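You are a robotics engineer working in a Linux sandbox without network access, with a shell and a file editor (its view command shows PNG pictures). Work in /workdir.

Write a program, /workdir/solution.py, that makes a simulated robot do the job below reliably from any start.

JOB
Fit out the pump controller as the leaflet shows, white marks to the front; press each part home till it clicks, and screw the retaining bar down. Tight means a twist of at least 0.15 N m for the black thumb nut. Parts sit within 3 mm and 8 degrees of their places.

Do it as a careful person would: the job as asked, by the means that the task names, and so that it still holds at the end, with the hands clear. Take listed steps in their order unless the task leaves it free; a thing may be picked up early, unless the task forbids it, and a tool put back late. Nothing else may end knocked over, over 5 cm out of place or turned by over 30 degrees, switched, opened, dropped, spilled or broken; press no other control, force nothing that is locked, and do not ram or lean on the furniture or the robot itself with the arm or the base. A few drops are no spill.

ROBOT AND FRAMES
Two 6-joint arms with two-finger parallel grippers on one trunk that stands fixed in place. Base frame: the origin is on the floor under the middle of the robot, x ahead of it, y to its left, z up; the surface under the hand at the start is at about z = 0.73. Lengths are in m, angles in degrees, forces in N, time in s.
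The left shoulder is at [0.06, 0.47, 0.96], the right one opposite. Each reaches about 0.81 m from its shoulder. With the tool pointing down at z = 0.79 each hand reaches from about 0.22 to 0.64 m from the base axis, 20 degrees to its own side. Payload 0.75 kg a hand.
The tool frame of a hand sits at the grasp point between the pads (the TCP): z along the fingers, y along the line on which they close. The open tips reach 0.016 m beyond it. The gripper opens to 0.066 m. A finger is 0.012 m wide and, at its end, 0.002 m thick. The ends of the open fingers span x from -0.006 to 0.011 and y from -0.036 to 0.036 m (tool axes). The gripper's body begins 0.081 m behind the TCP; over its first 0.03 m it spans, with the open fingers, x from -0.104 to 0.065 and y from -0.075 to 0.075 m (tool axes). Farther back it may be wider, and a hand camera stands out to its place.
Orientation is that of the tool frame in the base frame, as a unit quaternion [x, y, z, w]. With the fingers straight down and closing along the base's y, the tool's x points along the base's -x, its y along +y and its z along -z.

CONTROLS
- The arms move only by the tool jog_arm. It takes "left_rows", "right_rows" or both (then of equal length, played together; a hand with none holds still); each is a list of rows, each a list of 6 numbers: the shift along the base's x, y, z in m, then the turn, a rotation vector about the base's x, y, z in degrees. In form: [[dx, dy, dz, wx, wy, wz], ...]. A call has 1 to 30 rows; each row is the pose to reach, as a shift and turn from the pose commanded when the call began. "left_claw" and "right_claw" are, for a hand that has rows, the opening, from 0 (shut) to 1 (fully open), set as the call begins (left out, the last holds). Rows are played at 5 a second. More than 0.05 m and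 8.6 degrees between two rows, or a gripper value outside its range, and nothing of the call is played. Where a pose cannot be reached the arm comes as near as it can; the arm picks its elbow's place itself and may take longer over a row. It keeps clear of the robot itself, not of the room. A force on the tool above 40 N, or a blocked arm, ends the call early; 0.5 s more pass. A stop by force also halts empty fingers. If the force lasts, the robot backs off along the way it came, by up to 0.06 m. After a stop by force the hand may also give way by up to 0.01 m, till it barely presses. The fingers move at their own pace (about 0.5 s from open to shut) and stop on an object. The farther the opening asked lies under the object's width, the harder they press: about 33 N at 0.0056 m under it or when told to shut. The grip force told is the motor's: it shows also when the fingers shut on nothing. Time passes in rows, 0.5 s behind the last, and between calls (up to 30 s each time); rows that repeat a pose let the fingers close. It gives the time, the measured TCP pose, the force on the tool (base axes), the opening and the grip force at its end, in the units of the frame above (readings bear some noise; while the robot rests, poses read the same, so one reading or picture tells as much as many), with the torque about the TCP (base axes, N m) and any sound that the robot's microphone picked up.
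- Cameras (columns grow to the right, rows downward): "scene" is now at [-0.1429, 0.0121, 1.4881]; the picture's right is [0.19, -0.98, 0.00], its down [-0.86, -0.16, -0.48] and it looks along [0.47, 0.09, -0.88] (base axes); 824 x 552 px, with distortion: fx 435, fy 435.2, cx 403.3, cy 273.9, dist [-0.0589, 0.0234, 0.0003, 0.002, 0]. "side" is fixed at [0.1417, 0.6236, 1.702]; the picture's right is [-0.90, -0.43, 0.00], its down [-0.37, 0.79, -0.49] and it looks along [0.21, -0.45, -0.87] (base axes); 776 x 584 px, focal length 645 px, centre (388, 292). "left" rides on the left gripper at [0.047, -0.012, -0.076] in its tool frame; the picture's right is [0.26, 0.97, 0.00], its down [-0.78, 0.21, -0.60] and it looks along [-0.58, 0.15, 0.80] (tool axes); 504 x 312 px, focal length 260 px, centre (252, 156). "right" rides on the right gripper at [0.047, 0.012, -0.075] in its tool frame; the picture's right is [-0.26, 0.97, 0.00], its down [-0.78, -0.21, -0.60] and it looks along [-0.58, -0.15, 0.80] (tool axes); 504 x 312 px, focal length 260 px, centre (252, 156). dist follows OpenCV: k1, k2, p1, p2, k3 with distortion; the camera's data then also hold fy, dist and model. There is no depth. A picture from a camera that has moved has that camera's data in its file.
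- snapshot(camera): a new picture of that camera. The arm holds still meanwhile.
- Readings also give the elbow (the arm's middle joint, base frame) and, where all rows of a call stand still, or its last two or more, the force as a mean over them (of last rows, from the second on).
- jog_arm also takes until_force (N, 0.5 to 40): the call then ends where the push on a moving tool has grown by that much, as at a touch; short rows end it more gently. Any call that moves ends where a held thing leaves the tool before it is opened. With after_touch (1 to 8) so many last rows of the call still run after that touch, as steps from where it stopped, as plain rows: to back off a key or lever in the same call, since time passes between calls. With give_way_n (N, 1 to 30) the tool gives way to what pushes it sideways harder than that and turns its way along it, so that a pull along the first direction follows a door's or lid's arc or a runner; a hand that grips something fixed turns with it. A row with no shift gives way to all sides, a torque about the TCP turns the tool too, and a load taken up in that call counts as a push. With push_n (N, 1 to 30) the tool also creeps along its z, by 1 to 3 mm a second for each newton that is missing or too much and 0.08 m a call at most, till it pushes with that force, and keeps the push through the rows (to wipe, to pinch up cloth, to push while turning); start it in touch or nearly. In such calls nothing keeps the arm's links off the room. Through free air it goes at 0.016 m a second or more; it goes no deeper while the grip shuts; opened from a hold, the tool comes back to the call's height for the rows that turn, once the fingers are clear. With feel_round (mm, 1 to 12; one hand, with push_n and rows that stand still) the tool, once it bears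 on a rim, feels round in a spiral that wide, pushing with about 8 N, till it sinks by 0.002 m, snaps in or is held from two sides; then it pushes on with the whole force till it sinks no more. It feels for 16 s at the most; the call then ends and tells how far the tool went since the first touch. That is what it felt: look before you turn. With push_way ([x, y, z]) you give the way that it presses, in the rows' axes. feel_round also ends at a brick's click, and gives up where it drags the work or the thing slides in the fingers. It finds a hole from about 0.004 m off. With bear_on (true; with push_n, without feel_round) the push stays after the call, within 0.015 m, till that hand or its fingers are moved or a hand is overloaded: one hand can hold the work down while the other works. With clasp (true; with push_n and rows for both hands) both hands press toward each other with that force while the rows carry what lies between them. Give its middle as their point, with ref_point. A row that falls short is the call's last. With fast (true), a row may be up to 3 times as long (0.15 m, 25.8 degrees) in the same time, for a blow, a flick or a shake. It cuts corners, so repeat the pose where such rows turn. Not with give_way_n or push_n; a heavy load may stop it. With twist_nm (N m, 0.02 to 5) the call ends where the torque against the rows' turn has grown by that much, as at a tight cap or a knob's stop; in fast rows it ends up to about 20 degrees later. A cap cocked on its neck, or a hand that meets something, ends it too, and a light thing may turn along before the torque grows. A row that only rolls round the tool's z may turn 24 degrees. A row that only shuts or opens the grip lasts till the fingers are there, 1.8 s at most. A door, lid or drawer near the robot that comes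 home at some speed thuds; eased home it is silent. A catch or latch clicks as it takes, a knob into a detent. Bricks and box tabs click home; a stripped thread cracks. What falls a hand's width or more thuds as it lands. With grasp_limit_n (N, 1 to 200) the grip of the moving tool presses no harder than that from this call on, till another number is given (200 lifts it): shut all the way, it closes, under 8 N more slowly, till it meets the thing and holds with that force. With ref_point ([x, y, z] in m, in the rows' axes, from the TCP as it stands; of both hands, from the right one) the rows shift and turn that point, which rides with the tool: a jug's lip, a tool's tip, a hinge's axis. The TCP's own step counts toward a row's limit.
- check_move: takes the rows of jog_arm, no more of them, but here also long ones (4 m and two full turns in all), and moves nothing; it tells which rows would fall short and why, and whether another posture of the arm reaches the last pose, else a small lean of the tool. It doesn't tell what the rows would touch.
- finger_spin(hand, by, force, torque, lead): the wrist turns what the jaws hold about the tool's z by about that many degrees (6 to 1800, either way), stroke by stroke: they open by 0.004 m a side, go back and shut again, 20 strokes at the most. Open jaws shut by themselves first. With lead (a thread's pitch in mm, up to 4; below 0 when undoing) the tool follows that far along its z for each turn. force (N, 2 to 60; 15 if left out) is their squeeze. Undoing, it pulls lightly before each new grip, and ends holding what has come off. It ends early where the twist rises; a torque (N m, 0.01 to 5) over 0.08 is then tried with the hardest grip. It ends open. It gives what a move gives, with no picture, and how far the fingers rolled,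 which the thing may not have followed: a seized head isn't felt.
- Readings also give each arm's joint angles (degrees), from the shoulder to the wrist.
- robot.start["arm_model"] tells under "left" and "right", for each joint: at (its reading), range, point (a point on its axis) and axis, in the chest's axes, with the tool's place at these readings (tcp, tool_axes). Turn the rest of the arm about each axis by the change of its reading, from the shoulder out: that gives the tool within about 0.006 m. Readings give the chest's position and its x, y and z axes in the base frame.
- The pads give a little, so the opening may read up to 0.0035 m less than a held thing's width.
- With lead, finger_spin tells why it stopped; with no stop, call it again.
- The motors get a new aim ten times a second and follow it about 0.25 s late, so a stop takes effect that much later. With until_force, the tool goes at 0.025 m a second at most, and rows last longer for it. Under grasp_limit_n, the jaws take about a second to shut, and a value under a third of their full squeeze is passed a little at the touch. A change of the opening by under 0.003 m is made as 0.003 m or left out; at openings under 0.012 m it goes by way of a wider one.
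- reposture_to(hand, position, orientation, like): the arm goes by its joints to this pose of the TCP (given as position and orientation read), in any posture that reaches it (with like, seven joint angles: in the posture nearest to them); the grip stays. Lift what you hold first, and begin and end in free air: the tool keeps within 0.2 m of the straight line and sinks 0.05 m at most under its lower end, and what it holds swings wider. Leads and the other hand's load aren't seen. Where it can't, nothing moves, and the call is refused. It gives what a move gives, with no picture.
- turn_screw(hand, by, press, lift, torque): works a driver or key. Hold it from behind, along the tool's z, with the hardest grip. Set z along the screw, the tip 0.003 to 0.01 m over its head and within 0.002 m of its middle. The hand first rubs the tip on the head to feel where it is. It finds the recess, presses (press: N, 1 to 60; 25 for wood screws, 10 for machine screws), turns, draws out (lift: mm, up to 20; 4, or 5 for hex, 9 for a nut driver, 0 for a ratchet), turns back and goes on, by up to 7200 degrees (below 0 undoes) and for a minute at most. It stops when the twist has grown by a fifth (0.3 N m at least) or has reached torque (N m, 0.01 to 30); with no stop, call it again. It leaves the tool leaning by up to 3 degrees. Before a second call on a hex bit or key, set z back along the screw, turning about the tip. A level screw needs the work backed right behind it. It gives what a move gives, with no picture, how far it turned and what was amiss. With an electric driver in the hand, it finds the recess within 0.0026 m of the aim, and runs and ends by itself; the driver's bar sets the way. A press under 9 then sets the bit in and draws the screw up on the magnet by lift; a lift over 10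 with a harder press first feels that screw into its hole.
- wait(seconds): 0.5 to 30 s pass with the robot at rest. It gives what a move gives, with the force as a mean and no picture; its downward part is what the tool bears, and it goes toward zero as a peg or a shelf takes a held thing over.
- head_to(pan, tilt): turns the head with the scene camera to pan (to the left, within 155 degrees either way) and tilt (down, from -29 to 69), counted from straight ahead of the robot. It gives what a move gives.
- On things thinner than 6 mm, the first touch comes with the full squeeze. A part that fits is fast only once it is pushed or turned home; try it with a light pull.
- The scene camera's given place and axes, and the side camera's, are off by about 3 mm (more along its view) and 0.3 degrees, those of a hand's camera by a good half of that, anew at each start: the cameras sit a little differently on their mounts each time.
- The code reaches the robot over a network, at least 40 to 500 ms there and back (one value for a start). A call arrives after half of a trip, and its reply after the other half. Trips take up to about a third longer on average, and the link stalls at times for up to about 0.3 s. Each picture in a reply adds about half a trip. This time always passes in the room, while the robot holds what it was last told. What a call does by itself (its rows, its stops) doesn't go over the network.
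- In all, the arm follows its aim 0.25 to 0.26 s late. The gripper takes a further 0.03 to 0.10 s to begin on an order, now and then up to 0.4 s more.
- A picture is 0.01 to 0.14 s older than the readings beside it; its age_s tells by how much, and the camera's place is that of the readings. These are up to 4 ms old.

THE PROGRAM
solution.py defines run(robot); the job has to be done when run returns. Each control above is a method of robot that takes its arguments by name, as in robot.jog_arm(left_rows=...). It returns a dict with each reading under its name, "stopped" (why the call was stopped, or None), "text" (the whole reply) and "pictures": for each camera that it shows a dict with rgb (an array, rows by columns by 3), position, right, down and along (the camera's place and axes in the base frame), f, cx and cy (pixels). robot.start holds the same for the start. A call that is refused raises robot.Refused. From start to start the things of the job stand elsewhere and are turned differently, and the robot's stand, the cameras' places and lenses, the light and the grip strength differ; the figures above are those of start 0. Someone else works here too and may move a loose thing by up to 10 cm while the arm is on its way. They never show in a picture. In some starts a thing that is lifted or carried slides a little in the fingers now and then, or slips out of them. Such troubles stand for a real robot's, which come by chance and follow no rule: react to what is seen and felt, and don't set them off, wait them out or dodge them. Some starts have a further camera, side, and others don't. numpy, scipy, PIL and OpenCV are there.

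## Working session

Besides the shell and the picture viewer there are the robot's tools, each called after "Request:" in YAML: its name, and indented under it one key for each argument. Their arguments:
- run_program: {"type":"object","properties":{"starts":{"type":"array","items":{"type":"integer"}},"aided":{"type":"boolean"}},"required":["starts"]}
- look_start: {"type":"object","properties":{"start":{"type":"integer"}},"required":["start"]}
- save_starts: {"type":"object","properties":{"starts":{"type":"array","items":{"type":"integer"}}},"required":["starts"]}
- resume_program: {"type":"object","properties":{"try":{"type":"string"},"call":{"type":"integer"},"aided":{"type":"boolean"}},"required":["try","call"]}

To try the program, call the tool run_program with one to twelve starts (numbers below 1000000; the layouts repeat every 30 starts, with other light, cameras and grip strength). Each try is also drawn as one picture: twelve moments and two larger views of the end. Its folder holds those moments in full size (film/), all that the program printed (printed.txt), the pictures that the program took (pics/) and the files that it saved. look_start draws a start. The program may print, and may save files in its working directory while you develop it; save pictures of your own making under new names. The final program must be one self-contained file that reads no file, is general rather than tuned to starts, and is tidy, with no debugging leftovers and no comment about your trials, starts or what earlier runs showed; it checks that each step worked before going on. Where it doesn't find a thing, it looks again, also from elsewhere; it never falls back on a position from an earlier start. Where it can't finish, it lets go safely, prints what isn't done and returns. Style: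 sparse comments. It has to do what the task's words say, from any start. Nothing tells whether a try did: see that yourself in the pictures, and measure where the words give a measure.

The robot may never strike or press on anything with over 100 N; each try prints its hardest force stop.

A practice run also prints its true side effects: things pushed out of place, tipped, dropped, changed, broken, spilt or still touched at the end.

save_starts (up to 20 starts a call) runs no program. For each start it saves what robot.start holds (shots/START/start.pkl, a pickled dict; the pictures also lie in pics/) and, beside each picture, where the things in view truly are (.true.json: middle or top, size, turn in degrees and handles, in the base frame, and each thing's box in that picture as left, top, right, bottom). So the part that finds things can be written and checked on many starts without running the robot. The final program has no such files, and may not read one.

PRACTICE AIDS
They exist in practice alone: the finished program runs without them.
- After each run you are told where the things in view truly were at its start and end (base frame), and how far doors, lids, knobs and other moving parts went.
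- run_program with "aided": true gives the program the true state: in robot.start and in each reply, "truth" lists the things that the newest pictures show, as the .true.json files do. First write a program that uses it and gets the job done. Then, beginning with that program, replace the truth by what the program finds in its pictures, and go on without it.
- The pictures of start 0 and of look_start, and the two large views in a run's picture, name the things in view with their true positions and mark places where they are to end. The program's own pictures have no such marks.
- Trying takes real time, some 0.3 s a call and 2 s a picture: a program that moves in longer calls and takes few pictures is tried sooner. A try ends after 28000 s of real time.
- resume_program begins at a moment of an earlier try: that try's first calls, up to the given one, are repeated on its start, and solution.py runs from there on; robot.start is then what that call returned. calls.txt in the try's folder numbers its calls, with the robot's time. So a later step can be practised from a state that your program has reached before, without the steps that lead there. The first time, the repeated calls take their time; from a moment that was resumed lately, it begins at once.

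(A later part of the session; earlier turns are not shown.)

```bash
cd /workdir && cat src/base.py src/plan.py
```

```text
PARK = {'left': pose([.27, .44, 1.08], DOWN), 'right': pose([.25, -.56, 1.08], DOWN)}
BODY = Model([box(-300, 193, -700, 700, 600, 848, BLACK)] + [prism(disc(60, y, 128, 8), 848, 995, BLACK) for y in (-470, 470)], 500)
AROUND = Model([box(210, 450, 0, 460, -10, 260, WHITE), box(205, 450, -310, 0, -10, 125, WHITE, 0),
                box(215, 450, -700, -310, -10, 50, WHITE, 0), box(-600, 600, 600, 700, -10, 900, WHITE, 0),
                box(215, 600, -1200, -645, -10, 900, WHITE, 0)])
LEANS = np.unique((lambda az, lean, roll: rot(Z, az) @ rot(Y, lean) @ rot(Z, roll - az) @ DOWN)(
    *grid(np.arange(0, 360, 30), [0, 15, 30, 45], np.arange(0, 360, 22.5))).round(9), axis=0)


def facing(way, weight):
    """A cost of tool poses that is low where the hand's camera looks this way."""
    return lambda T: -weight * T[:, :3, :3] @ unit([-.3, 0, 1]) @ unit(way)


class Bench:
    """The two arms and what is known of the things on the board."""

    def __init__(self, robot):
        self.robot, self.base, self.things = robot, pose(), kit()
        self.arms = {hand: Arm(robot, hand) for hand in HANDS}
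        self.busy = None
        self.frame, self.frame_doubt, self.assembly, self.fixed = pose(), np.zeros((6, 6)), FRAME, FIXED

    def rebuild(self):
        """Models the frame with the parts that are home in it, by itself and with the board."""
        self.assembly = Model(FRAME.solids + [s for t in self.things if t.done for s in solids_at(t.kind.model, inv(self.frame) @ t.seat, .5)])
        self.fixed = Model(BOARD.solids + solids_at(self.assembly, self.frame))

    def known(self, but=None):
        return [(t.kind.model, t.pose) for t in self.things if t.pose is not None and not t.done and t is not but]

    def scenery(self, but=None):
        held = [(arm.thing.kind.model, arm.tool @ arm.grasp) for arm in self.arms.values() if arm.thing not in (None, but)]
        return [(self.fixed, pose())] + self.known(but) + held

    def room(self, but=None):
        return Room([(self.fixed, pose()), (AROUND, pose()), (BODY, self.base)] + self.known(but))

    def set_up(self):
        for hand, arm in self.arms.items():
            arm.reposture(solve(hand, PARK[hand]))
        for pan, tilt in (self.robot.start['head pan, tilt'], (0, 52), (25, 55), (-25, 55)):
            self.robot.head_to(pan=pan, tilt=tilt)
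            frame, score = find_frame(Picture(self.robot.snapshot(camera='scene')['pictures']['scene']))
            if score > .4:
                break
        else:
            raise Trouble('the controller frame was not found')
        self.base = inv(frame)
        for hand, arm in self.arms.items():
            arm.sense = Sense(hand, self.base, arm.sense.mount)
        pic = self.overview()
        read_rack(pic, [t for t in self.things if t.look == 'card'])
        self.seek(pic, [t for t in self.things if t.look != 'grey'])

    def overview(self, frame_doubt=0):
        """A picture from the head, with both arms out of the way; it also finds a frame that may be so many mm off."""
        self.use(None)
        pic = Picture(self.robot.snapshot(camera='scene')['pictures']['scene'])
        pic.place = self.base @ pic.told
        pic.spread = carried(pic.place, doubt(4, .4))
        pic.hidden = pic.cover(BODY, inv(pic.place) @ shifted(self.base, [-.013, 0, -.013]), 0)
        if frame_doubt:
            self.doubt_frame(frame_doubt)
            self.follow_frame(pic)
            self.doubt_frame(1.5)
        fit = best_fit(pic, seen_from(pic.place, self.scenery()), pic.spread)
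        pic.place, pic.spread, pic.fixed = inv(fit.pose), doubt(.5, .1), self.fixed
        pic.cast = colour_cast(pic, self.scenery())
        return pic

    def use(self, arm):
        """Parks the other arm; at its first use an arm takes its bearings from the frame."""
        if self.busy not in (None, arm):
            self.busy.travel(self.base @ PARK[self.busy.hand], self.room())
        self.busy = arm
        if arm and len(arm.sense.seen) < 2:
            side = 1 if arm.hand == 'left' else -1
            for point, distance in ((-.04, .14 * side, .05), .15), ((-.06, .17 * side, .03), .11):
                self.view(arm, np.array(point), distance, margin=.025)
                self.look(arm)

    def look(self, arm):
        """A picture from the hand, placed on the board by the fixed things that it shows."""
        for _ in range(2):
            pic = arm.snap()
            if self.frame_doubt[0, 0] > (.45 * MM) ** 2:
                self.follow_frame(pic)
            fit = best_fit(pic, seen_from(pic.place, self.scenery()), pic.spread)
            if fit.score > .36 or fit.length < 600 or self.frame_doubt[0, 0] > (6 * MM) ** 2:
                break
            self.doubt_frame(6)
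        pic.placed = fit.score > .42 and fit.length > 250 and fit.surprise < 25
        if pic.placed:
            arm.sense.learn(arm.q, inv(fit.measured), fit.noise)
            pic.place, pic.spread = arm.tool @ arm.sense.mount, inv(inv(pic.spread) + fit.knowledge)
        pic.fixed, pic.cast = self.fixed, colour_cast(pic, self.scenery())
        return pic

    def doubt_frame(self, mm):
        """The frame stands loose on the board, and a push may shift it."""
        self.frame_doubt = self.frame_doubt + doubt([mm, mm, 0], [0, 0, .3 * mm])

    def follow_frame(self, pic):
        frame, rest = (self.assembly, self.frame), self.scenery()[1:]
        place, spread = pic.place, pic.spread
        fit = best_fit(pic, seen_from(place, [(BOARD, pose()), frame] + rest), spread)
        if fit.score > .45 and fit.length > 150 and fit.surprise < 12:
            place, spread = inv(fit.pose), inv(inv(spread) + fit.knowledge)
        spread = carried(inv(self.frame), spread) + self.frame_doubt
        fit = best_fit(pic, seen_from(place, [frame, (BOARD, pose())] + rest), spread, keep=3)
        if fit.score > .42 and fit.length > 250:
            gain = self.frame_doubt @ inv(spread + fit.noise)
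            move = self.frame @ screw(gain @ unscrew(inv(self.frame) @ place @ fit.measured)) @ inv(self.frame)
            self.frame, self.frame_doubt = move @ self.frame, self.frame_doubt - gain @ self.frame_doubt
            for thing in self.things:
                thing.seat = move @ thing.seat
                if thing.placed:
                    thing.pose = move @ thing.pose
            self.rebuild()

    def view(self, arm, point, distance, wish=facing(-Z, 100), margin=.012):
        """Goes to where the hand's camera sees a point between the finger tips."""
        T = pose(point - distance * (LEANS @ [-.15 if distance < .16 else -.35, 0, 1]), LEANS)
        T = T[arm.slack(T) > 3]
        cost = np.abs(arm.sense.joints(T) - arm.q).max(1) / DEG * .3 + wish(T)
        self.go_to_any(arm, T[np.argsort(cost)], self.room(), margin)
        if arm.gap < .045 and arm.clearance(arm.tool, self.room(), OPEN) > .004:
            arm.claw(OPEN)

    def go_to_any(self, arm, goals, room, margin):
        """Goes to the first of some poses that is free and has a free way to it."""
        free = (goal for some in np.array_split(goals, len(goals) // 20 + 1) if len(some)
                for goal in some[arm.clearance(some, room, load=arm.load, within=margin + MM) > margin])
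        for goal in itertools.islice(free, 4):
            with contextlib.suppress(Trouble):
                arm.travel(goal, room)
                return goal
        raise Trouble('the %s hand cannot get there' % arm.hand)

    def nearest_arm(self, point):
        """The arm in use, unless the other is much nearer."""
        return min(self.arms.values(), key=lambda arm: max(norm(apply(self.base, SHOULDER[arm.hand]) - point), .62) - .02 * (arm is self.busy))

    def seek(self, pic, things):
        """Gives the missing ones of these things a rough pose if the picture shows them."""
        plan = Map(pic)
        for thing in sorted((t for t in things if t.pose is None), key=lambda t: -t.kind.radius):
            others = [t for t in self.things if t.pose is not None]

            def is_new(point):
                return all(norm((point - q)[:2]) > .015 for q in thing.ruled_out + [t.centre for t in others])

            fits = [rest_fit(pic, thing.kind, T, self.scenery()) for T in thing.stands if is_new(apply(T, thing.kind.centre))]
            fits = [fit for fit in fits if fit.merit > .6]
            for point in [p for p in plan.blobs(thing.look, others, thing.last_seen) if is_new(p)][:4]:
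                if max([fit.merit for fit in fits], default=0) < .85:
                    fit = locate(pic, thing.kind, point, self.scenery())
                    fits += [fit] if fit and fit.merit > .68 and is_new(apply(fit.on_board, thing.kind.centre)) else []
            if fits:
                thing.pose, thing.rough, thing.votes = max(fits, key=lambda f: f.merit).on_board, True, 0 * thing.votes

    def confirm(self, pic, thing, least=.62):
        """Fits a thing anew in a near picture; tells whether it is there. A flat view that shows a change leaves it rough."""
        kind, T, others = thing.kind, thing.pose, self.scenery(thing)
        flat = unit(thing.centre - pic.place[:3, 3])[2] > -.65 and not thing.rough
        on_stand = any(gap_between(T, S)[0] < 4 for S in thing.stands)
        stay = part_fit(pic, kind, T, others, at_centre(kind, T, [1.5, 1.5, .4], [.7, .7, 3]) + carried(inv(T), pic.spread))
        trust = .15 * (1 + thing.doubts) if flat else .04 * (not thing.rough or on_stand)

        def best(*fits):
            return max(filter(None, fits), key=lambda f: f.merit + trust * (f is stay))

        fit = best(stay, rest_fit(pic, kind, T, others))
        if not on_stand and (thing.rough or fit.merit < thing.merit - .15):
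            fit = best(fit, locate(pic, kind, thing.centre, others))
        if not on_stand and not flat:
            fit = best(fit, refit(pic, kind, fit.on_board, others))
        unlike = np.max(gap_between(T @ np.array([pose()] + kind.flips), fit.on_board), 0)
        votes = thing.votes[np.arange(len(unlike)) ^ unlike.argmin()] * (unlike.min() < 20)
        if not flat:
            fit, votes = right_way(votes, [fit] + flipped_fits(pic, kind, fit.on_board, others))
        things = seen_from(pic.place, [(kind.model, fit.on_board)] + others)
        if not on_stand and seen_through(pic, things) > .4:
            return False
        least = max(least - .12 * stands_out(pic, things), .62)
        stays = fit is stay and trust and min(fit.score - .28, fit.merit - .5) > -.1 * thing.doubts * flat
        if flat and not stays:
            thing.rough, thing.doubts = True, thing.doubts + 1
            if fit.merit > least:
                thing.pose, thing.votes = fit.on_board, votes
        elif stays or (fit.merit > least and fit.score > .27):
            thing.pose, thing.votes, thing.rough, thing.merit = fit.on_board, votes, False, fit.merit
        else:
            return False
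        return True

    def inspect(self, thing, least):
        """Looks at a roughly known thing from near by, and at others in the same picture."""
        arm = self.nearest_arm(thing.centre)
        self.use(arm)
        self.view(arm, thing.centre, .06 + 1.1 * thing.kind.radius)
        pic = self.look(arm)
        for other in self.things:
            if other is not thing and other.pose is not None and other.rough and not other.stands:
                q = apply(inv(pic.place) @ other.pose, other.kind.skin)
                if norm(q).max() < .2 and pic.shows(pic.pixels(q)).all():
                    self.confirm(pic, other, other.sure + .1)
        self.check(pic, thing, least)

    def check(self, pic, thing, least=.62):
        """Tells whether a thing is surely about where it was; if it is gone, seeks it in the rest of the picture."""
        if self.confirm(pic, thing, least):
            return not thing.rough
        self.rule_out(thing)
        self.seek(pic, [thing])
        return False

    def rule_out(self, thing):
        if thing.rough:
            thing.ruled_out.append(thing.centre)
        if not thing.rough or thing.doubts:
            thing.last_seen = thing.centre * [1, 1, 0]
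        thing.pose = None

    def pursue(self, thing, pic, least):
        """Inspects the places where a thing may be, by what is known or by a picture; tells whether it was found."""
        for _ in range(5):
            if thing.pose is None and pic:
                self.seek(pic, [thing])
            if thing.pose is None or not thing.rough:
                break
            try:
                self.inspect(thing, least)
            except Trouble:
                self.rule_out(thing)
        return thing.pose is not None and not thing.rough

    def look_over(self, point):
        """A picture of the board round a point from a hand, or of all of it from the head."""
        if point is None:
            return self.overview()
        arm = self.nearest_arm(point)
        self.use(arm)
        with contextlib.suppress(Trouble):
            self.view(arm, point, .18)
            return self.look(arm)

    def comb(self, thing):
        """Seeks a thing that may lie anyhow, near where it was last seen, in pictures from several sides."""
        size, arm, pics = min(thing.kind.radius, .07), self.nearest_arm(thing.last_seen), []
        self.use(arm)
        for way in (0, 0, -1), (0, .6, -1), (.6, 0, -1), (0, -.6, -1):
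            with contextlib.suppress(Trouble):
                self.view(arm, thing.last_seen + Z * size / 2, .145 + size, facing(way, 300))
                pics.append(self.look(arm))
        merit, T = fallen_pose(pics, thing.kind, thing.last_seen, self.scenery()) if pics else (0, None)
        if merit > thing.sure - .2:
            thing.pose, thing.rough, thing.merit, thing.votes = T, merit < thing.sure - .05, merit, 0 * thing.votes

    def find(self, thing):
        """Makes sure where a thing is, looking from the head and from the hands as needed."""
        lookouts = [np.array([x, y, 0]) for y in np.arange(-.42, .43, .12) for x in (-.15, -.04, .08)]
        if thing.last_seen is not None:
            lookouts.sort(key=lambda point: norm(point - thing.last_seen))
        for least, points in (thing.sure, [None]), (thing.sure - .12, [None] + lookouts):
            thing.ruled_out = []
            if not self.pursue(thing, None, least) and thing.last_seen is not None:
                self.comb(thing)
            if self.pursue(thing, None, least) or any(self.pursue(thing, self.look_over(point), least) for point in points):
                thing.ruled_out = []
                return
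        raise Trouble('the %s was not found' % thing.name)


BACK_OFF, FALL, REGRASP = .045, .006, 5


class Planner:
    """Chooses holds and places to set a thing down, so that it gets from where it is to its seat."""

    def __init__(self, bench, thing):
        self.thing, self.kind, self.room, self.arms = thing, thing.kind, bench.room(thing), list(bench.arms.values())
        self.holds, self.widths, self.costs = self.kind.holds
        self.holder = next((arm for arm in self.arms if arm.thing is thing), None)
        if self.holder:
            self.holds = np.concatenate([self.holds, [inv(self.holder.grasp)]])
            self.widths, self.costs = np.r_[self.widths, self.holder.width], np.r_[self.costs, 0]

    def places(self, count, any_face=False):
        """Free poses in which the thing can rest."""
        stands = np.reshape([T for T in self.thing.stands if self.room.clearance(apply(T, self.kind.centre)[None]) > .003], (-1, 4, 4))
        if self.kind.racked and not any_face:
            return stands
        R = np.array([R for R, _ in self.kind.faces])[rng.choice(len(self.kind.faces), 8 * count, p=None if any_face else self.kind.liking)]
        T = self.kind.resting(rot(Z, rng.uniform(0, 360, len(R))) @ R, rng.uniform([-.165, -.41, 0], [.11, .41, 0], (len(R), 3)))
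        T = np.concatenate([np.reshape(self.thing.stops, (-1, 4, 4)), T])
        T = T[np.all(np.abs(apply(T, self.kind.model.corners)[..., :2] - [-.03, 0]) < [.16, .435], (1, 2))]
        shadow = apply(T, self.kind.skin[::3]) * [1.15, 1.15, 0] - apply(T, self.kind.centre[None]) * [.15, .15, 0]
        return np.concatenate([stands, T[self.room.headroom(shadow, 1)[0] > -MM][:count]])

    def rate(self, P, useful, usual_tilt, fall=0, exact=False):
        """What each hold of each arm costs at some poses of the thing; the present hold may let it fall a little, or be checked exactly."""
        costs = np.full((len(P), 2, len(self.holds)), np.inf, 'f4')
        tilt = np.arccos(np.clip(-P[:, 2, :3] @ self.holds[:, :3, 2].T, -1, 1)) / DEG
        for width in np.unique(self.widths):
            pairs = np.argwhere((tilt < 62) & (self.widths == width) & useful)
            points = hand_points(self.kind.opening(width), *EDGES).astype('f4')
            for some in np.array_split(pairs, len(pairs) // 3000 + 1):
                T = P[some[:, 0]] @ self.holds[some[:, 1]]
                near, wide = self.room.headroom(apply(T.astype('f4'), points), 0, 1)
                present = some[:, 1] == len(self.kind.holds[0])
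                eased = near[present] + fall
                if exact and present.any():
                    way_down = shifted(T[present, None], np.outer([0, .005, .01, .02, .04], Z))
                    eased = np.maximum(eased, self.room.clearance(apply(way_down, hand_points(width + .006))).min(1) - MM)
                near[present] = np.maximum(near[present], np.minimum(eased, 1.3 * MM))
                free = (near > 1.2 * MM) & (self.room.headroom(apply(T, np.outer([-.14, -.2], Z)), 2)[0] > .035)
                (i, j), T = some[free].T, T[free]
                cost = 3 * MM / near[free] + 1.5 * (wide[free] < MM) + self.costs[j] / 2 + (tilt[i, j] / usual_tilt) ** 2
                for k, arm in enumerate(self.arms):
                    slack = arm.slack(np.stack([T, shifted(T, -BACK_OFF * T[:, :3, 2]), shifted(T, self.kind.lift * Z)])).min(0)
                    failed = sum((norm((T - S)[:, :3, 3]) < .04) & (np.sum(T[:, :3, :3] * S[:3, :3], (1, 2)) > 2.8)
                                 for which, S in self.thing.shunned if which is arm)
                    costs[i, k, j] = np.where(slack > 1, cost + 8 / (np.abs(slack) + 1) + 2 * failed, np.inf)
        return costs

    def next_step(self):
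        """The arm, its hold and its width, the pose to bring the thing to, and whether that is the seat."""
        goals = self.thing.seat @ self.kind.goals
        first = self.rate((pose() if self.holder else self.thing.pose)[None], True, 50)
        last = self.rate(shifted(goals, Z * self.kind.drop), True, self.kind.seat_tilt, self.kind.drop / 2, True) + (goals[:, 2, :1, None] / .05) ** 2
        if self.holder:
            first[:] = np.inf
            first[0, self.arms.index(self.holder), -1] = 0
        useful = np.isfinite(np.concatenate([first, last])).any((0, 1))
        for count, holds, any_face, enough in (0, useful, False, 7), (1200, useful, False, 17), (1500, True, False, 40), (2500, True, True, np.inf):
            P = np.concatenate([[pose()], goals, self.places(count, any_face)])
            costs = np.concatenate([first, last, self.rate(P[1 + len(goals):], holds, 50, FALL)])
            if self.holder:
                costs[:, 1 - self.arms.index(self.holder), -1] = np.inf
            total, rows, columns = cheapest(costs.reshape(len(P), -1), 1 + len(goals))
            if total < enough:
                self.thing.stops = P[rows[:-1]]
                arm, hold = divmod(columns[0], len(self.holds))
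                return self.arms[arm], self.holds[hold], self.widths[hold], P[rows[0]], rows[0] <= len(goals)
        raise Trouble('no way was found to bring the %s to its place' % self.thing.name)


def cheapest(costs, spots):
    """The cheapest way from row 0 to one of the rows before `spots`, setting down three times at most: cost, rows, columns."""
    best, holding, stages = (np.inf, [], []), costs[0], []
    for regrasps in range(4 if len(costs) > spots else 1):
        stages.append((holding, (holding + costs).min(1)))
        p = 1 + stages[-1][1][1:spots].argmin()
        if stages[-1][1][p] < best[0]:
            rows, columns = [p], []
            for k in range(regrasps, -1, -1):
                columns.insert(0, (stages[k][0] + costs[rows[0]]).argmin())
                if k:
                    rows.insert(0, spots + (stages[k - 1][1][spots:] + costs[spots:, columns[0]]).argmin())
            best = stages[-1][1][p], rows, columns
        holding = (stages[-1][1][spots:, None] + costs[spots:]).min(0, initial=np.inf) + REGRASP
    return best
```

```bash
cd /workdir && cat src/work.py src/fit.py src/nuts.py src/main.py
```

```text
class Handler(Bench):
    """Picks things up and sets them down."""

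    def way_out(self, arm, T, thing, gap):
        """The direction in which the hand gets clear of a thing: back along the fingers, or more upright where that is not free."""
        ways = unit(np.outer([0, .5, 1.5, 50], Z) - T[:3, 2])
        poses, room = shifted(T, ways[:, None] * np.linspace(.2, 1, 5)[:, None] * BACK_OFF), self.room(thing)
        free = np.minimum(arm.clearance(poses, room, gap).min(1), arm.clearance(poses[:, -1], room, max(gap, .05)))
        return ways[np.argmax(np.minimum(free, .004) - .002 * (arm.slack(poses[:, -1]) < 0))]

    def pick(self, arm, thing, hold, width):
        """Grips and lifts a thing; where it is not as expected, only what is known of it changes."""
        self.use(arm)
        planned, gap = thing.pose, thing.kind.opening(width)
        way = self.way_out(arm, planned @ hold, thing, gap)
        backs = np.outer(np.arange(.02, .07, .003), way)
        back = backs[np.argmax(arm.clearance(shifted(planned @ hold, backs), Room([(thing.kind.model, planned)]), 0) > .003)]
        arm.travel(shifted(planned @ hold, way * max(BACK_OFF, norm(back) + .012)), self.room(), max(gap, .05))
        if not self.check(self.look(arm), thing):
            return
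        if gap_between(planned @ hold, thing.pose @ hold)[0] > 6 or gap_between(planned, thing.pose)[1] > 6:
            return
        T = thing.pose @ hold
        arm.glide(shifted(T, back), claw=gap)
        arm.settle(shifted(T, back), 1.5, 2)
        stopped = arm.glide(T, step=6)
        if not stopped:
            arm.settle(T, 1.5, 1)
            off = unscrew(inv(T) @ arm.tool)
            arm.claw(0, grasp_limit_n=200)
        if stopped or not -5 * MM < arm.gap - width < 1.5 * MM:
            self.let_go(arm, thing, gap)
            thing.rough = True
            thing.shunned.append((arm, T))
            return
        arm.thing, arm.hold, arm.grasp, arm.width = thing, hold, inv(hold @ screw(off * [1, 0, 1, 0, 1, 0])), width
        thing.pose, thing.doubts = None, 0
        arm.glide(shifted(arm.tool, Z * thing.kind.lift))
        self.study(arm, thing.kind.flips)

    def study(self, arm, flips=()):
        """Measures how the thing sits in the fingers; tells by how far (mm) it has moved in them."""
        thing, before = arm.thing, arm.grasp
        pic = self.look(arm)
        pic.hidden[:], pic.near_bias = False, .5
        tool = pic.place @ inv(arm.sense.mount)
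        others = self.scenery(thing) + [(finger_model(arm.gap + MM), tool)]

        def fit_near(grasp, shift, turn, *options):
            spread = carried(inv(grasp) @ pose([PAD_X, 0, .01]), doubt(shift, turn))
            return part_fit(pic, thing.kind, tool @ grasp, others, spread, *options)

        firm = fit_near(before, [.6, .4, .6], [.7, .8, .7], (5, 3, 2))
        slides = np.outer([0, .008, .016][:3 if thing.kind.racked and firm.score < .45 else 1], -arm.tool[2, :3])
        loose = max((fit_near(grasp, [4, .5, 4], [2, 9, 2]) for grasp in shifted(before, slides)), key=lambda f: f.score)
        fit = firm if firm.score - .003 * firm.surprise > loose.score - .05 else loose
        if flips:
            fit.merit = max(fit.merit, loose.merit) + .03
            flipped = [fit_near(arm.sense.mount @ fit.pose @ flip, [2.5, .5, 2.5], [2, 3, 2]) for flip in flips]
            fit, thing.votes = right_way(thing.votes, [fit] + flipped)
        arm.grasp = arm.sense.mount @ fit.pose
        if thing.kind is NUT:  # its knurled outline tells its distance less well than the place at which it was gripped
            sight = unit((arm.grasp - arm.sense.mount)[:3, 3])
            along, moved = np.array([sight, (arm.grasp - before)[:3, 3]]) @ before[:3, :3] * [1, 1, .5]
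            arm.grasp = shifted(arm.grasp, -sight * (along @ moved) / (along @ along))
        return norm(apply(arm.grasp, thing.kind.model.corners) - apply(before, thing.kind.model.corners)).max() / MM

    def grip_deeper(self, arm):
        """Stands a card that has slid in the fingers on the board beside the rack, and slides the fingers down it again."""
        P = np.array([T @ pose(y * Y) for T in arm.thing.stands for y in (-.014, .014)])
        P = P[(arm.clearance(P @ arm.hold, self.room(), arm.width + .004) > MM) & (arm.slack(P @ arm.hold) > 1)]
        T = shifted(P, Z * .012) @ inv(arm.grasp)
        over = self.go_to_any(arm, T[np.argsort(np.sum(gap_between(arm.tool, T), 0))], self.room(), .003)
        if not arm.glide(shifted(over, -Z * .018), step=3):
            arm.glide(shifted(over, -Z * .012) @ arm.grasp @ arm.hold, step=4, claw=arm.width + .003)
            arm.claw(0)
            arm.grasp = inv(arm.hold)
        arm.glide(shifted(arm.tool, Z * .03))
        self.study(arm)

    def release(self, arm, thing, gap, distance):
        arm.claw(gap)
        if arm.thing:
            arm.thing, thing.pose = None, arm.tool @ arm.grasp
        arm.glide(shifted(arm.tool, self.way_out(arm, arm.tool, thing, gap) * distance))

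    def let_go(self, arm, thing, gap):
        """Opens the fingers, backs off and looks where the thing is now."""
        self.release(arm, thing, gap, BACK_OFF)
        self.check(self.look(arm), thing)

    def set_down(self, arm, P):
        thing = arm.thing
        arm.travel(shifted(P, Z * thing.kind.lift) @ inv(arm.grasp), self.room())
        if self.study(arm) > 3:
            return
        if self.into_rack(arm, P) if thing.kind.racked and P[2, 2] > .9 else self.onto_board(arm, P):
            return self.let_go(arm, thing, thing.kind.opening(arm.width))
        arm.glide(shifted(P, Z * thing.kind.lift) @ inv(arm.grasp))
        thing.stops = []
        thing.shunned.append((arm, P @ inv(arm.grasp)))

    def letting_go(self, arm, P):
        """The tool's pose for setting the held thing down at P, or a little higher where the hand needs the room."""
        T = P @ inv(arm.grasp)
        headroom = self.room().headroom(apply(T, hand_points(arm.thing.kind.opening(arm.width), *EDGES)), 0)[0]
        return shifted(T, Z * np.clip(MM - headroom, 0, FALL))

    def onto_board(self, arm, P):
        T = self.letting_go(arm, P)
        arm.glide(shifted(T, Z * .005))
        arm.settle(shifted(T, Z * .005), 1.2, 2)
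        return arm.lower(T, -.0015)

    def into_rack(self, arm, P):
        """Dips a card at places side by side until it finds the rack's narrow slot; tells whether it stands in it."""
        self.hold_still(arm, lambda: shifted(P, Z * .027) @ inv(arm.grasp), .6)
        for k, y in enumerate((0, 1, -1, 2, -2, .5, -.5, 1.5, -1.5, 3, -3)):
            place = shifted(P, Y * y * MM)
            T = place @ inv(arm.grasp)
            if k:
                arm.glide(shifted(T, Z * .027), step=4)
                if self.study(arm) > 3:
                    break
                arm.settle(shifted(T, Z * .027), .4, 2, apply(arm.grasp, np.zeros((1, 3))))
            if arm.lower(T, .014) and arm.lower(T, .008):
                return arm.lower(self.letting_go(arm, place), -.0015)
        return False

    def hold_still(self, arm, goal, within):
        """Brings the tool to goal(), which depends on how the thing is held, as exactly as the camera tells."""
        arm.glide(goal())
        for _ in range(4):
            self.study(arm)
            before = arm.reply
            arm.settle(goal(), within, 2, apply(arm.grasp, arm.thing.kind.tips))
            if arm.reply is before:
                return


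def swung(point, x, y, roll, pitch):
    """A turn (degrees) about a point, with a level shift (mm)."""
    return pose(point + np.array([x, y, 0]) * MM, rot(X, roll) @ rot(Y, pitch)) @ pose(-point)


@contextlib.contextmanager
def shunning(arm, thing, T):
    """Notes a tool pose as one to avoid if the arm has trouble getting there."""
    try:
        yield
    except Trouble:
        thing.shunned.append((arm, T))
        raise


class Fitter(Handler):
    """Puts the parts in their places."""

    def fetch(self, thing):
        """Takes a thing, regripping it as needed, and holds it over its seat; gives the arm."""
        for _ in range(25):
            if self.busy and self.busy.thing and thing.kind.racked and (self.busy.grasp @ self.busy.hold)[2, 3] > .008:
                with contextlib.suppress(Lost, Trouble):
                    self.grip_deeper(self.busy)
            if not any(arm.thing for arm in self.arms.values()):
                self.find(thing)
            arm, hold, width, P, is_seat = Planner(self, thing).next_step()
            with contextlib.suppress(Lost), shunning(arm, thing, (P if arm.thing else thing.pose) @ hold):
                if not arm.thing:
                    self.pick(arm, thing, hold, width)
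                elif not is_seat:
                    self.set_down(arm, P)
                else:
                    thing.lean = pose(R=rot(Y, -np.arcsin(P[2, 0]) / DEG))
                    thing.seat = P @ inv(thing.lean)
                    arm.travel(self.over(arm, thing.kind.entry + .018), self.room())
                    if self.study(arm) < 3:
                        return arm
        raise Trouble('the %s could not be taken to its place' % thing.name)

    def over(self, arm, height, offset=pose()):
        """The tool's pose that holds the thing this high over its seat."""
        return shifted(arm.thing.seat @ offset @ arm.thing.lean, Z * height) @ inv(arm.grasp)

    def height(self, arm):
        tips = arm.thing.kind.tips
        return (apply(arm.tool @ arm.grasp, tips) - apply(arm.thing.seat, tips))[:, 2].max()

    def aside(self, arm):
        """How far the held thing's tip is off its seat, along the seat's x and y."""
        tip = arm.thing.kind.tips.mean(0)
        return (apply(inv(arm.thing.seat) @ arm.tool @ arm.grasp, tip) - tip)[:2]

    def line_up(self, arm, height, offset, within=.5):
        self.hold_still(arm, lambda: self.over(arm, height, offset), within)

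    def bear(self, arm, force):
        """Presses the held thing straight down, righting it about its tip."""
        seat, tip = arm.thing.seat, arm.thing.kind.tips.mean(0)
        upright = shifted(seat, apply(arm.tool @ arm.grasp, tip) - apply(seat, tip))
        return arm.bear(upright @ inv(arm.grasp), force, apply(arm.grasp, tip))

    def into_socket(self, arm, offset):
        """Brings a plug's tip into its socket and pushes it down; tells whether it is in."""
        entry = arm.thing.kind.entry
        self.line_up(arm, entry + .003, offset)
        arm.glide(self.over(arm, entry - .004, offset), step=2)
        self.bear(arm, 8)
        for reach in 2, 1.5:
            if self.height(arm) > entry - .0033 and not arm.clicks:
                self.doubt_frame(2)
                arm.feel(reach, 12)
                self.bear(arm, 18)
        if self.height(arm) < entry - .0033:
            self.push(arm)
        self.bear(arm, 0)
        self.study(arm)
        return arm.clicks or (self.height(arm) < entry - .0015 and norm(self.aside(arm)) < .0025)

    def into_slot(self, arm, offset):
        """Dips a card's front corner between the guides, rights the card against the front one and pushes it down."""
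        entry, corner = arm.thing.kind.entry, arm.thing.kind.tips[0]
        self.line_up(arm, entry + .008, offset @ swung(corner, 3, 0, 0, -5), 1)
        steps = (-4, 3, -5), (-4.5, -2.3, -5), (-6, -2.3, -2.5), (-8, -2, 0), (-11, 0, 0)
        way = [self.over(arm, entry + z * MM, offset @ swung(corner, x, 0, 0, pitch)) for z, x, pitch in steps]
        arm.follow(arm.sense.joints(np.array(way)), step=2.5, turn=1)
        self.study(arm)
        if self.height(arm) > entry - .005 or abs(self.aside(arm)[1]) > .004:
            return False
        for x, y, roll in (0, 0, 0), (-2, 1.5, 0), (0, 0, 1.5), (2, -1.5, 0), (0, 0, -1.5), (-3, 0, 1), (3, 0, -1), (0, 0, 0):
            offset = swung(Z * .035, x, y, roll, 0)
            arm.glide(self.over(arm, .012, offset), step=4)
            arm.glide(self.over(arm, 0, offset), step=2)
            self.push(arm)
            if arm.clicks or self.height(arm) < .0025:
                break
        self.bear(arm, 0)
        self.study(arm)
        return arm.clicks or (.0015 < self.height(arm) < .007 and abs(self.aside(arm)[1]) < .003)

    def push(self, arm):
        """Pushes the held thing down, harder and harder, until it clicks."""
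        force = 18
        self.doubt_frame(1)
        for _ in range(12):
            before = self.height(arm)
            if arm.clicks or force > (34 if before < .008 else 26) or self.bear(arm, force):
                break
            force += 8 * (before - self.height(arm) < .8 * MM)

    def rise(self, pic, thing):
        """How far a thing stands proud of its seat in a picture, or None if it is not on the seat."""
        fits = [part_fit(pic, thing.kind, T, self.scenery(thing), doubt([.3, .3, 1.5], [1.2, 1.2, .7]) + carried(inv(T), pic.spread), (4, 2.5, 2))
                for T in shifted(thing.seat, np.outer(np.arange(0, thing.kind.highest, .002), Z))]
        fit = max(fits, key=lambda f: f.score - .003 * f.surprise)
        return max((fit.on_board - thing.seat)[2, 3], 0) if fit.score > .35 else None

    def standing(self, arm, thing):
        """How far a placed thing stands proud of its seat, seen from where the hand is or else from near by; None if it is not there."""
        for distance in (0,) * (arm is self.busy) + (.08, .12):
            if distance:
                self.use(arm)
                self.view(arm, apply(thing.seat, thing.kind.centre), distance + thing.kind.radius)
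            pic = self.look(arm)
            rise = self.rise(pic, thing)
            if rise is not None:
                thing.pose = shifted(thing.seat, Z * rise)
                return rise
        if not pic.placed or thing.caught:
            raise Trouble('the %s cannot be seen in its place' % thing.name)
        thing.placed = False
        self.check(pic, thing)

    def poke(self, arm, thing, forces):
        """Presses on a thing's top with the shut fingers."""
        top, tip = apply(thing.pose, thing.kind.top), np.array([PAD_X, 0, TIP])
        T = pose(top + Z * .025 - LEANS @ tip, LEANS)
        low = shifted(T, -Z * .032)
        T = T[(np.minimum(arm.slack(T), arm.slack(low)) > 2) & (arm.clearance(low, self.room(thing), 0) > .003)]
        arm.claw(0)
        over = self.go_to_any(arm, T[np.argsort(np.abs(arm.sense.joints(T) - arm.q).max(1) + 8 * T[:, 2, 2])], self.room(), .004)
        self.look(arm)
        arm.glide(shifted(over, -Z * .019))
        arm.settle(shifted(over, -Z * .019), 1, 2, tip[None])
        arm.glide(shifted(over, -Z * .026), step=2)
        self.doubt_frame(1)
        for force in forces:
            if arm.bear(shifted(over, Z * (arm.tool - over)[2, 3]), force, tip) or arm.clicks:
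                break
        arm.glide(over, step=4)
        arm.claw(.05)
        arm.settle(arm.tool, 0, 1)

    def press_home(self, arm, thing):
        """Presses a thing that stands in its socket until it has clicked; tells whether it is home."""
        for forces in (12, 24, 31, 36), (20, 34, 48), (20, 34, 60), None:
            rise = self.standing(arm, thing)
            if arm.clicks and (rise or 0) < .006:
                return True
            if rise is None or not forces:
                break
            self.poke(arm, thing, forces)
        thing.rough = True
        return False


PITCH, NUT_GAP = .0008, .023 + NUT.spare


class Finisher(Fitter):
    """Lays the bar on its posts and screws the thumb nuts down, in strokes of the whole hand round the stud."""

    def onto_studs(self, arm, offset):
        """Lowers the bar or a nut, feeling for the studs' tips if need be; tells whether they are in the holes."""
        kind = arm.thing.kind
        self.line_up(arm, kind.entry + .003, offset, .7)
        arm.glide(self.over(arm, kind.entry - .003, offset), step=1.5)
        self.doubt_frame(1)
        if self.height(arm) > kind.entry - .0015:
            arm.feel(3, 6)
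            self.doubt_frame(2)
        for height in sorted({kind.entry - .008, kind.drop}, reverse=True):
            arm.glide(self.over(arm, height), step=1.5)
            self.study(arm)
            if self.height(arm) > min(kind.entry - .003, height + .9 * kind.drop):
                return False
        return True

    def lies_home(self, arm, bar):
        """Tells whether the bar lies on its posts, if need be after a nudge."""
        rise = self.standing(arm, bar)
        if rise is not None and rise > .005:
            self.poke(arm, bar, (8,))
            rise = self.standing(arm, bar)
        return rise is not None and rise < .007

    def round_stud(self, nut, hold, angles, heights):
        return shifted(nut.seat @ pose(R=rot(Z, angles)), np.multiply.outer(heights, Z)) @ hold

    def stroke(self, arm, nut, hold, lowest):
        """The longest clockwise run of angles through which the arm can turn a hold."""
        angles = np.arange(360, -360, -6.)
        low, high = (self.round_stud(nut, hold, angles, height) for height in (lowest, NUT.entry + .006))
        free = np.minimum(arm.slack(low), arm.slack(high)) > 2
        free[1:] &= np.abs(np.diff(arm.sense.joints(low), axis=0)).max(1) < 20 * DEG
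        if free.any():
            free[free] = arm.clearance(low[free], self.room(nut), NUT_GAP) > .0015
        ends = np.flatnonzero(np.diff(np.r_[0, free, 0])).reshape(-1, 2)
        return max((angles[a:b] for a, b in ends), key=len, default=angles[:0])

    def turn(self, arm, nut, hold, angles, heights, **options):
        return arm.follow(arm.sense.joints(self.round_stud(nut, hold, angles, heights)), **options)

    def best_stroke(self, nut):
        """The arm, the hold and the angles that turn a nut best."""
        options = [(arm, hold, self.stroke(arm, nut, hold, 0), cost) for hold, _, cost in zip(*NUT.holds) for arm in self.arms.values()
                   if hold[1, 1] > .999 and hold[2, 2] < -.45]
        arm, hold, angles, _ = max(options, key=lambda o: 20 * np.log(min(len(o[2]), 45) + .1) - 15 * np.arccos(-o[1][2, 2]) - 3 * o[3] + 2 * (o[0] is self.busy))
        if len(angles) < 4:
            raise Trouble('no hand can turn it')
        return arm, hold, angles

    def take_nut(self, arm, nut, T):
        if max(gap_between(arm.tool, T)) > 15:
            arm.travel(shifted(T, self.way_out(arm, T, nut, NUT_GAP) * .025), self.room(), NUT_GAP)
            seat = nut.seat
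            self.look(arm)
            T = nut.seat @ inv(seat) @ T
        arm.glide(T)
        arm.settle(T, 1, 2)
        arm.claw(0, grasp_limit_n=200)

    def screw_down(self, arm, nut):
        """Turns a nut that stands on its stud until it is tight; tells whether it is."""
        arm, hold, angles = self.best_stroke(nut)
        # An upright hand feels the twist; a slanted one goes on until its fingers have slipped round the nut many times.
        limit, needed = (.3, 3) if hold[2, 2] < -.8 else (.8, 20)
        turned = resisted = 0
        while turned < 7000 and resisted < needed:
            height = self.standing(arm, nut)
            if height is None or height > NUT.entry - .002:
                break
            nut.caught |= height < .0033
            self.take_nut(arm, nut, self.round_stud(nut, hold, angles[0], height))
            run, gap = angles[:int(np.clip(30 * height / PITCH, 12, 56))], arm.gap
            heights = np.maximum(height + PITCH * (run - run[0]) / 360, 0) - (.5 if nut.caught or turned < 900 else 2) * MM
            stopped = self.turn(arm, nut, hold, run, heights, turn=8 if height > PITCH else 4, twist_nm=limit)
            now = np.argmin(gap_between(self.round_stud(nut, hold, run, 0), arm.tool)[1])
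            turned += 300 if stopped else run[0] - run[now]
            if height < .0025 and ('torque' in (stopped or '') or abs(arm.gap - gap) > .5 * MM):
                resisted += 1
            else:
                resisted = resisted + needed * (run[0] - run[now]) / 1500 if height < .0005 else max(resisted - 1, 0)
            arm.claw(NUT_GAP)
            self.doubt_frame(2 if stopped else 1)
            self.turn(arm, nut, hold, run[now::-1], heights[now] + MM, turn=8)
        self.release(arm, nut, NUT_GAP, BACK_OFF)
        if nut.caught and resisted < needed:
            raise Trouble('the %s did not get tight' % nut.name)
        return resisted >= needed


class Job(Finisher):
    """The steps of the leaflet."""

    def install(self, thing):
        """Brings a thing to its seat and makes it fast there, trying again where that fails."""
        fasten = {BAR: self.lies_home, NUT: self.screw_down}.get(thing.kind, self.press_home)
        arm, troubles = None, 0
        for attempt in range(16):
            try:
                arm = arm if thing.placed else self.place(thing, attempt)
                if thing.placed and fasten(arm, thing):
                    thing.pose, thing.placed, thing.done = thing.seat, True, True
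                    return self.rebuild()
                thing.placed = False
            except Lost:
                pass
            except (Trouble, self.robot.Refused):
                troubles += 1
                if troubles > 4:
                    raise
                thing.rough |= not thing.placed
                self.recover()
        raise Trouble('the %s did not go in' % thing.name)

    def place(self, thing, attempt):
        """One try at getting a thing into its socket or slot, or onto its studs; gives the arm."""
        insert = self.onto_studs if thing.kind.drop else self.into_slot if thing.kind.racked else self.into_socket
        arm = self.fetch(thing)
        arm.clicks = 0
        try:
            entered = insert(arm, pose(rng.normal(size=3) * [1, 1, 0] * .6 * MM * (attempt > 1) - thing.drift))
        except Lost:  # it may have fallen into its place
            entered, thing.pose = True, thing.seat
        if entered:
            self.release(arm, thing, thing.kind.opening(arm.width), .03)
            arm.settle(arm.tool, 0, 1)
            thing.placed = True
            return arm
        thing.shunned.append((arm, self.over(arm, 0)))
        thing.drift = thing.kind.racked * np.r_[np.clip(self.aside(arm) / 2, [-.0015, -.003], [.0015, .003]), 0]
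        self.lift_off(arm)
        if attempt % 4 == 3:
            thing.votes *= 0
            self.put_away(arm)
            self.recover()

    def lift_off(self, arm):
        entry = arm.thing.kind.entry
        arm.glide(shifted(arm.tool, Z * (entry + .012 - min(self.height(arm), entry))), step=4)
        self.study(arm)

    def back_off(self):
        """Raises the hand in use a little."""
        if self.busy:
            self.busy.glide(shifted(self.busy.tool, Z * .03))

    def recover(self):
        """Gets the arms out of the way and makes sure where the frame stands."""
        with contextlib.suppress(Trouble, Lost, self.robot.Refused):
            self.back_off()
            self.overview(15)

    def put_away(self, arm):
        """Sets the held thing down at a free place."""
        planner = Planner(self, arm.thing)
        places = planner.places(600)
        costs = planner.rate(places, np.arange(len(planner.holds)) == len(planner.holds) - 1, 50, FALL)[:, planner.arms.index(arm), -1]
        for k in np.argsort(costs)[:5]:
            if arm.thing and np.isfinite(costs[k]):
                with contextlib.suppress(Trouble, Lost):
                    self.set_down(arm, places[k])

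    def work(self):
        self.set_up()
        for thing in sorted(self.things, key=lambda t: t.sure):
            if not thing.stands:
                with contextlib.suppress(Trouble):
                    self.find(thing)
        for thing in self.things:
            self.install(thing)

    def clear_hands(self):
        if self.busy and self.busy.thing:
            self.put_away(self.busy)
        with contextlib.suppress(Trouble, Lost, self.robot.Refused):
            self.use(None)
        with contextlib.suppress(Lost, self.robot.Refused):
            self.back_off()


def run(robot):
    job = Job(robot)
    try:
        job.work()
    except (Trouble, robot.Refused) as trouble:
        print('Stopped: %s.' % trouble)
    job.clear_hands()
    left = [thing.name for thing in job.things if not thing.done]
    print('Not done: %s.' % ', '.join(left) if left else 'All parts are fitted and both nuts are tight.')
```

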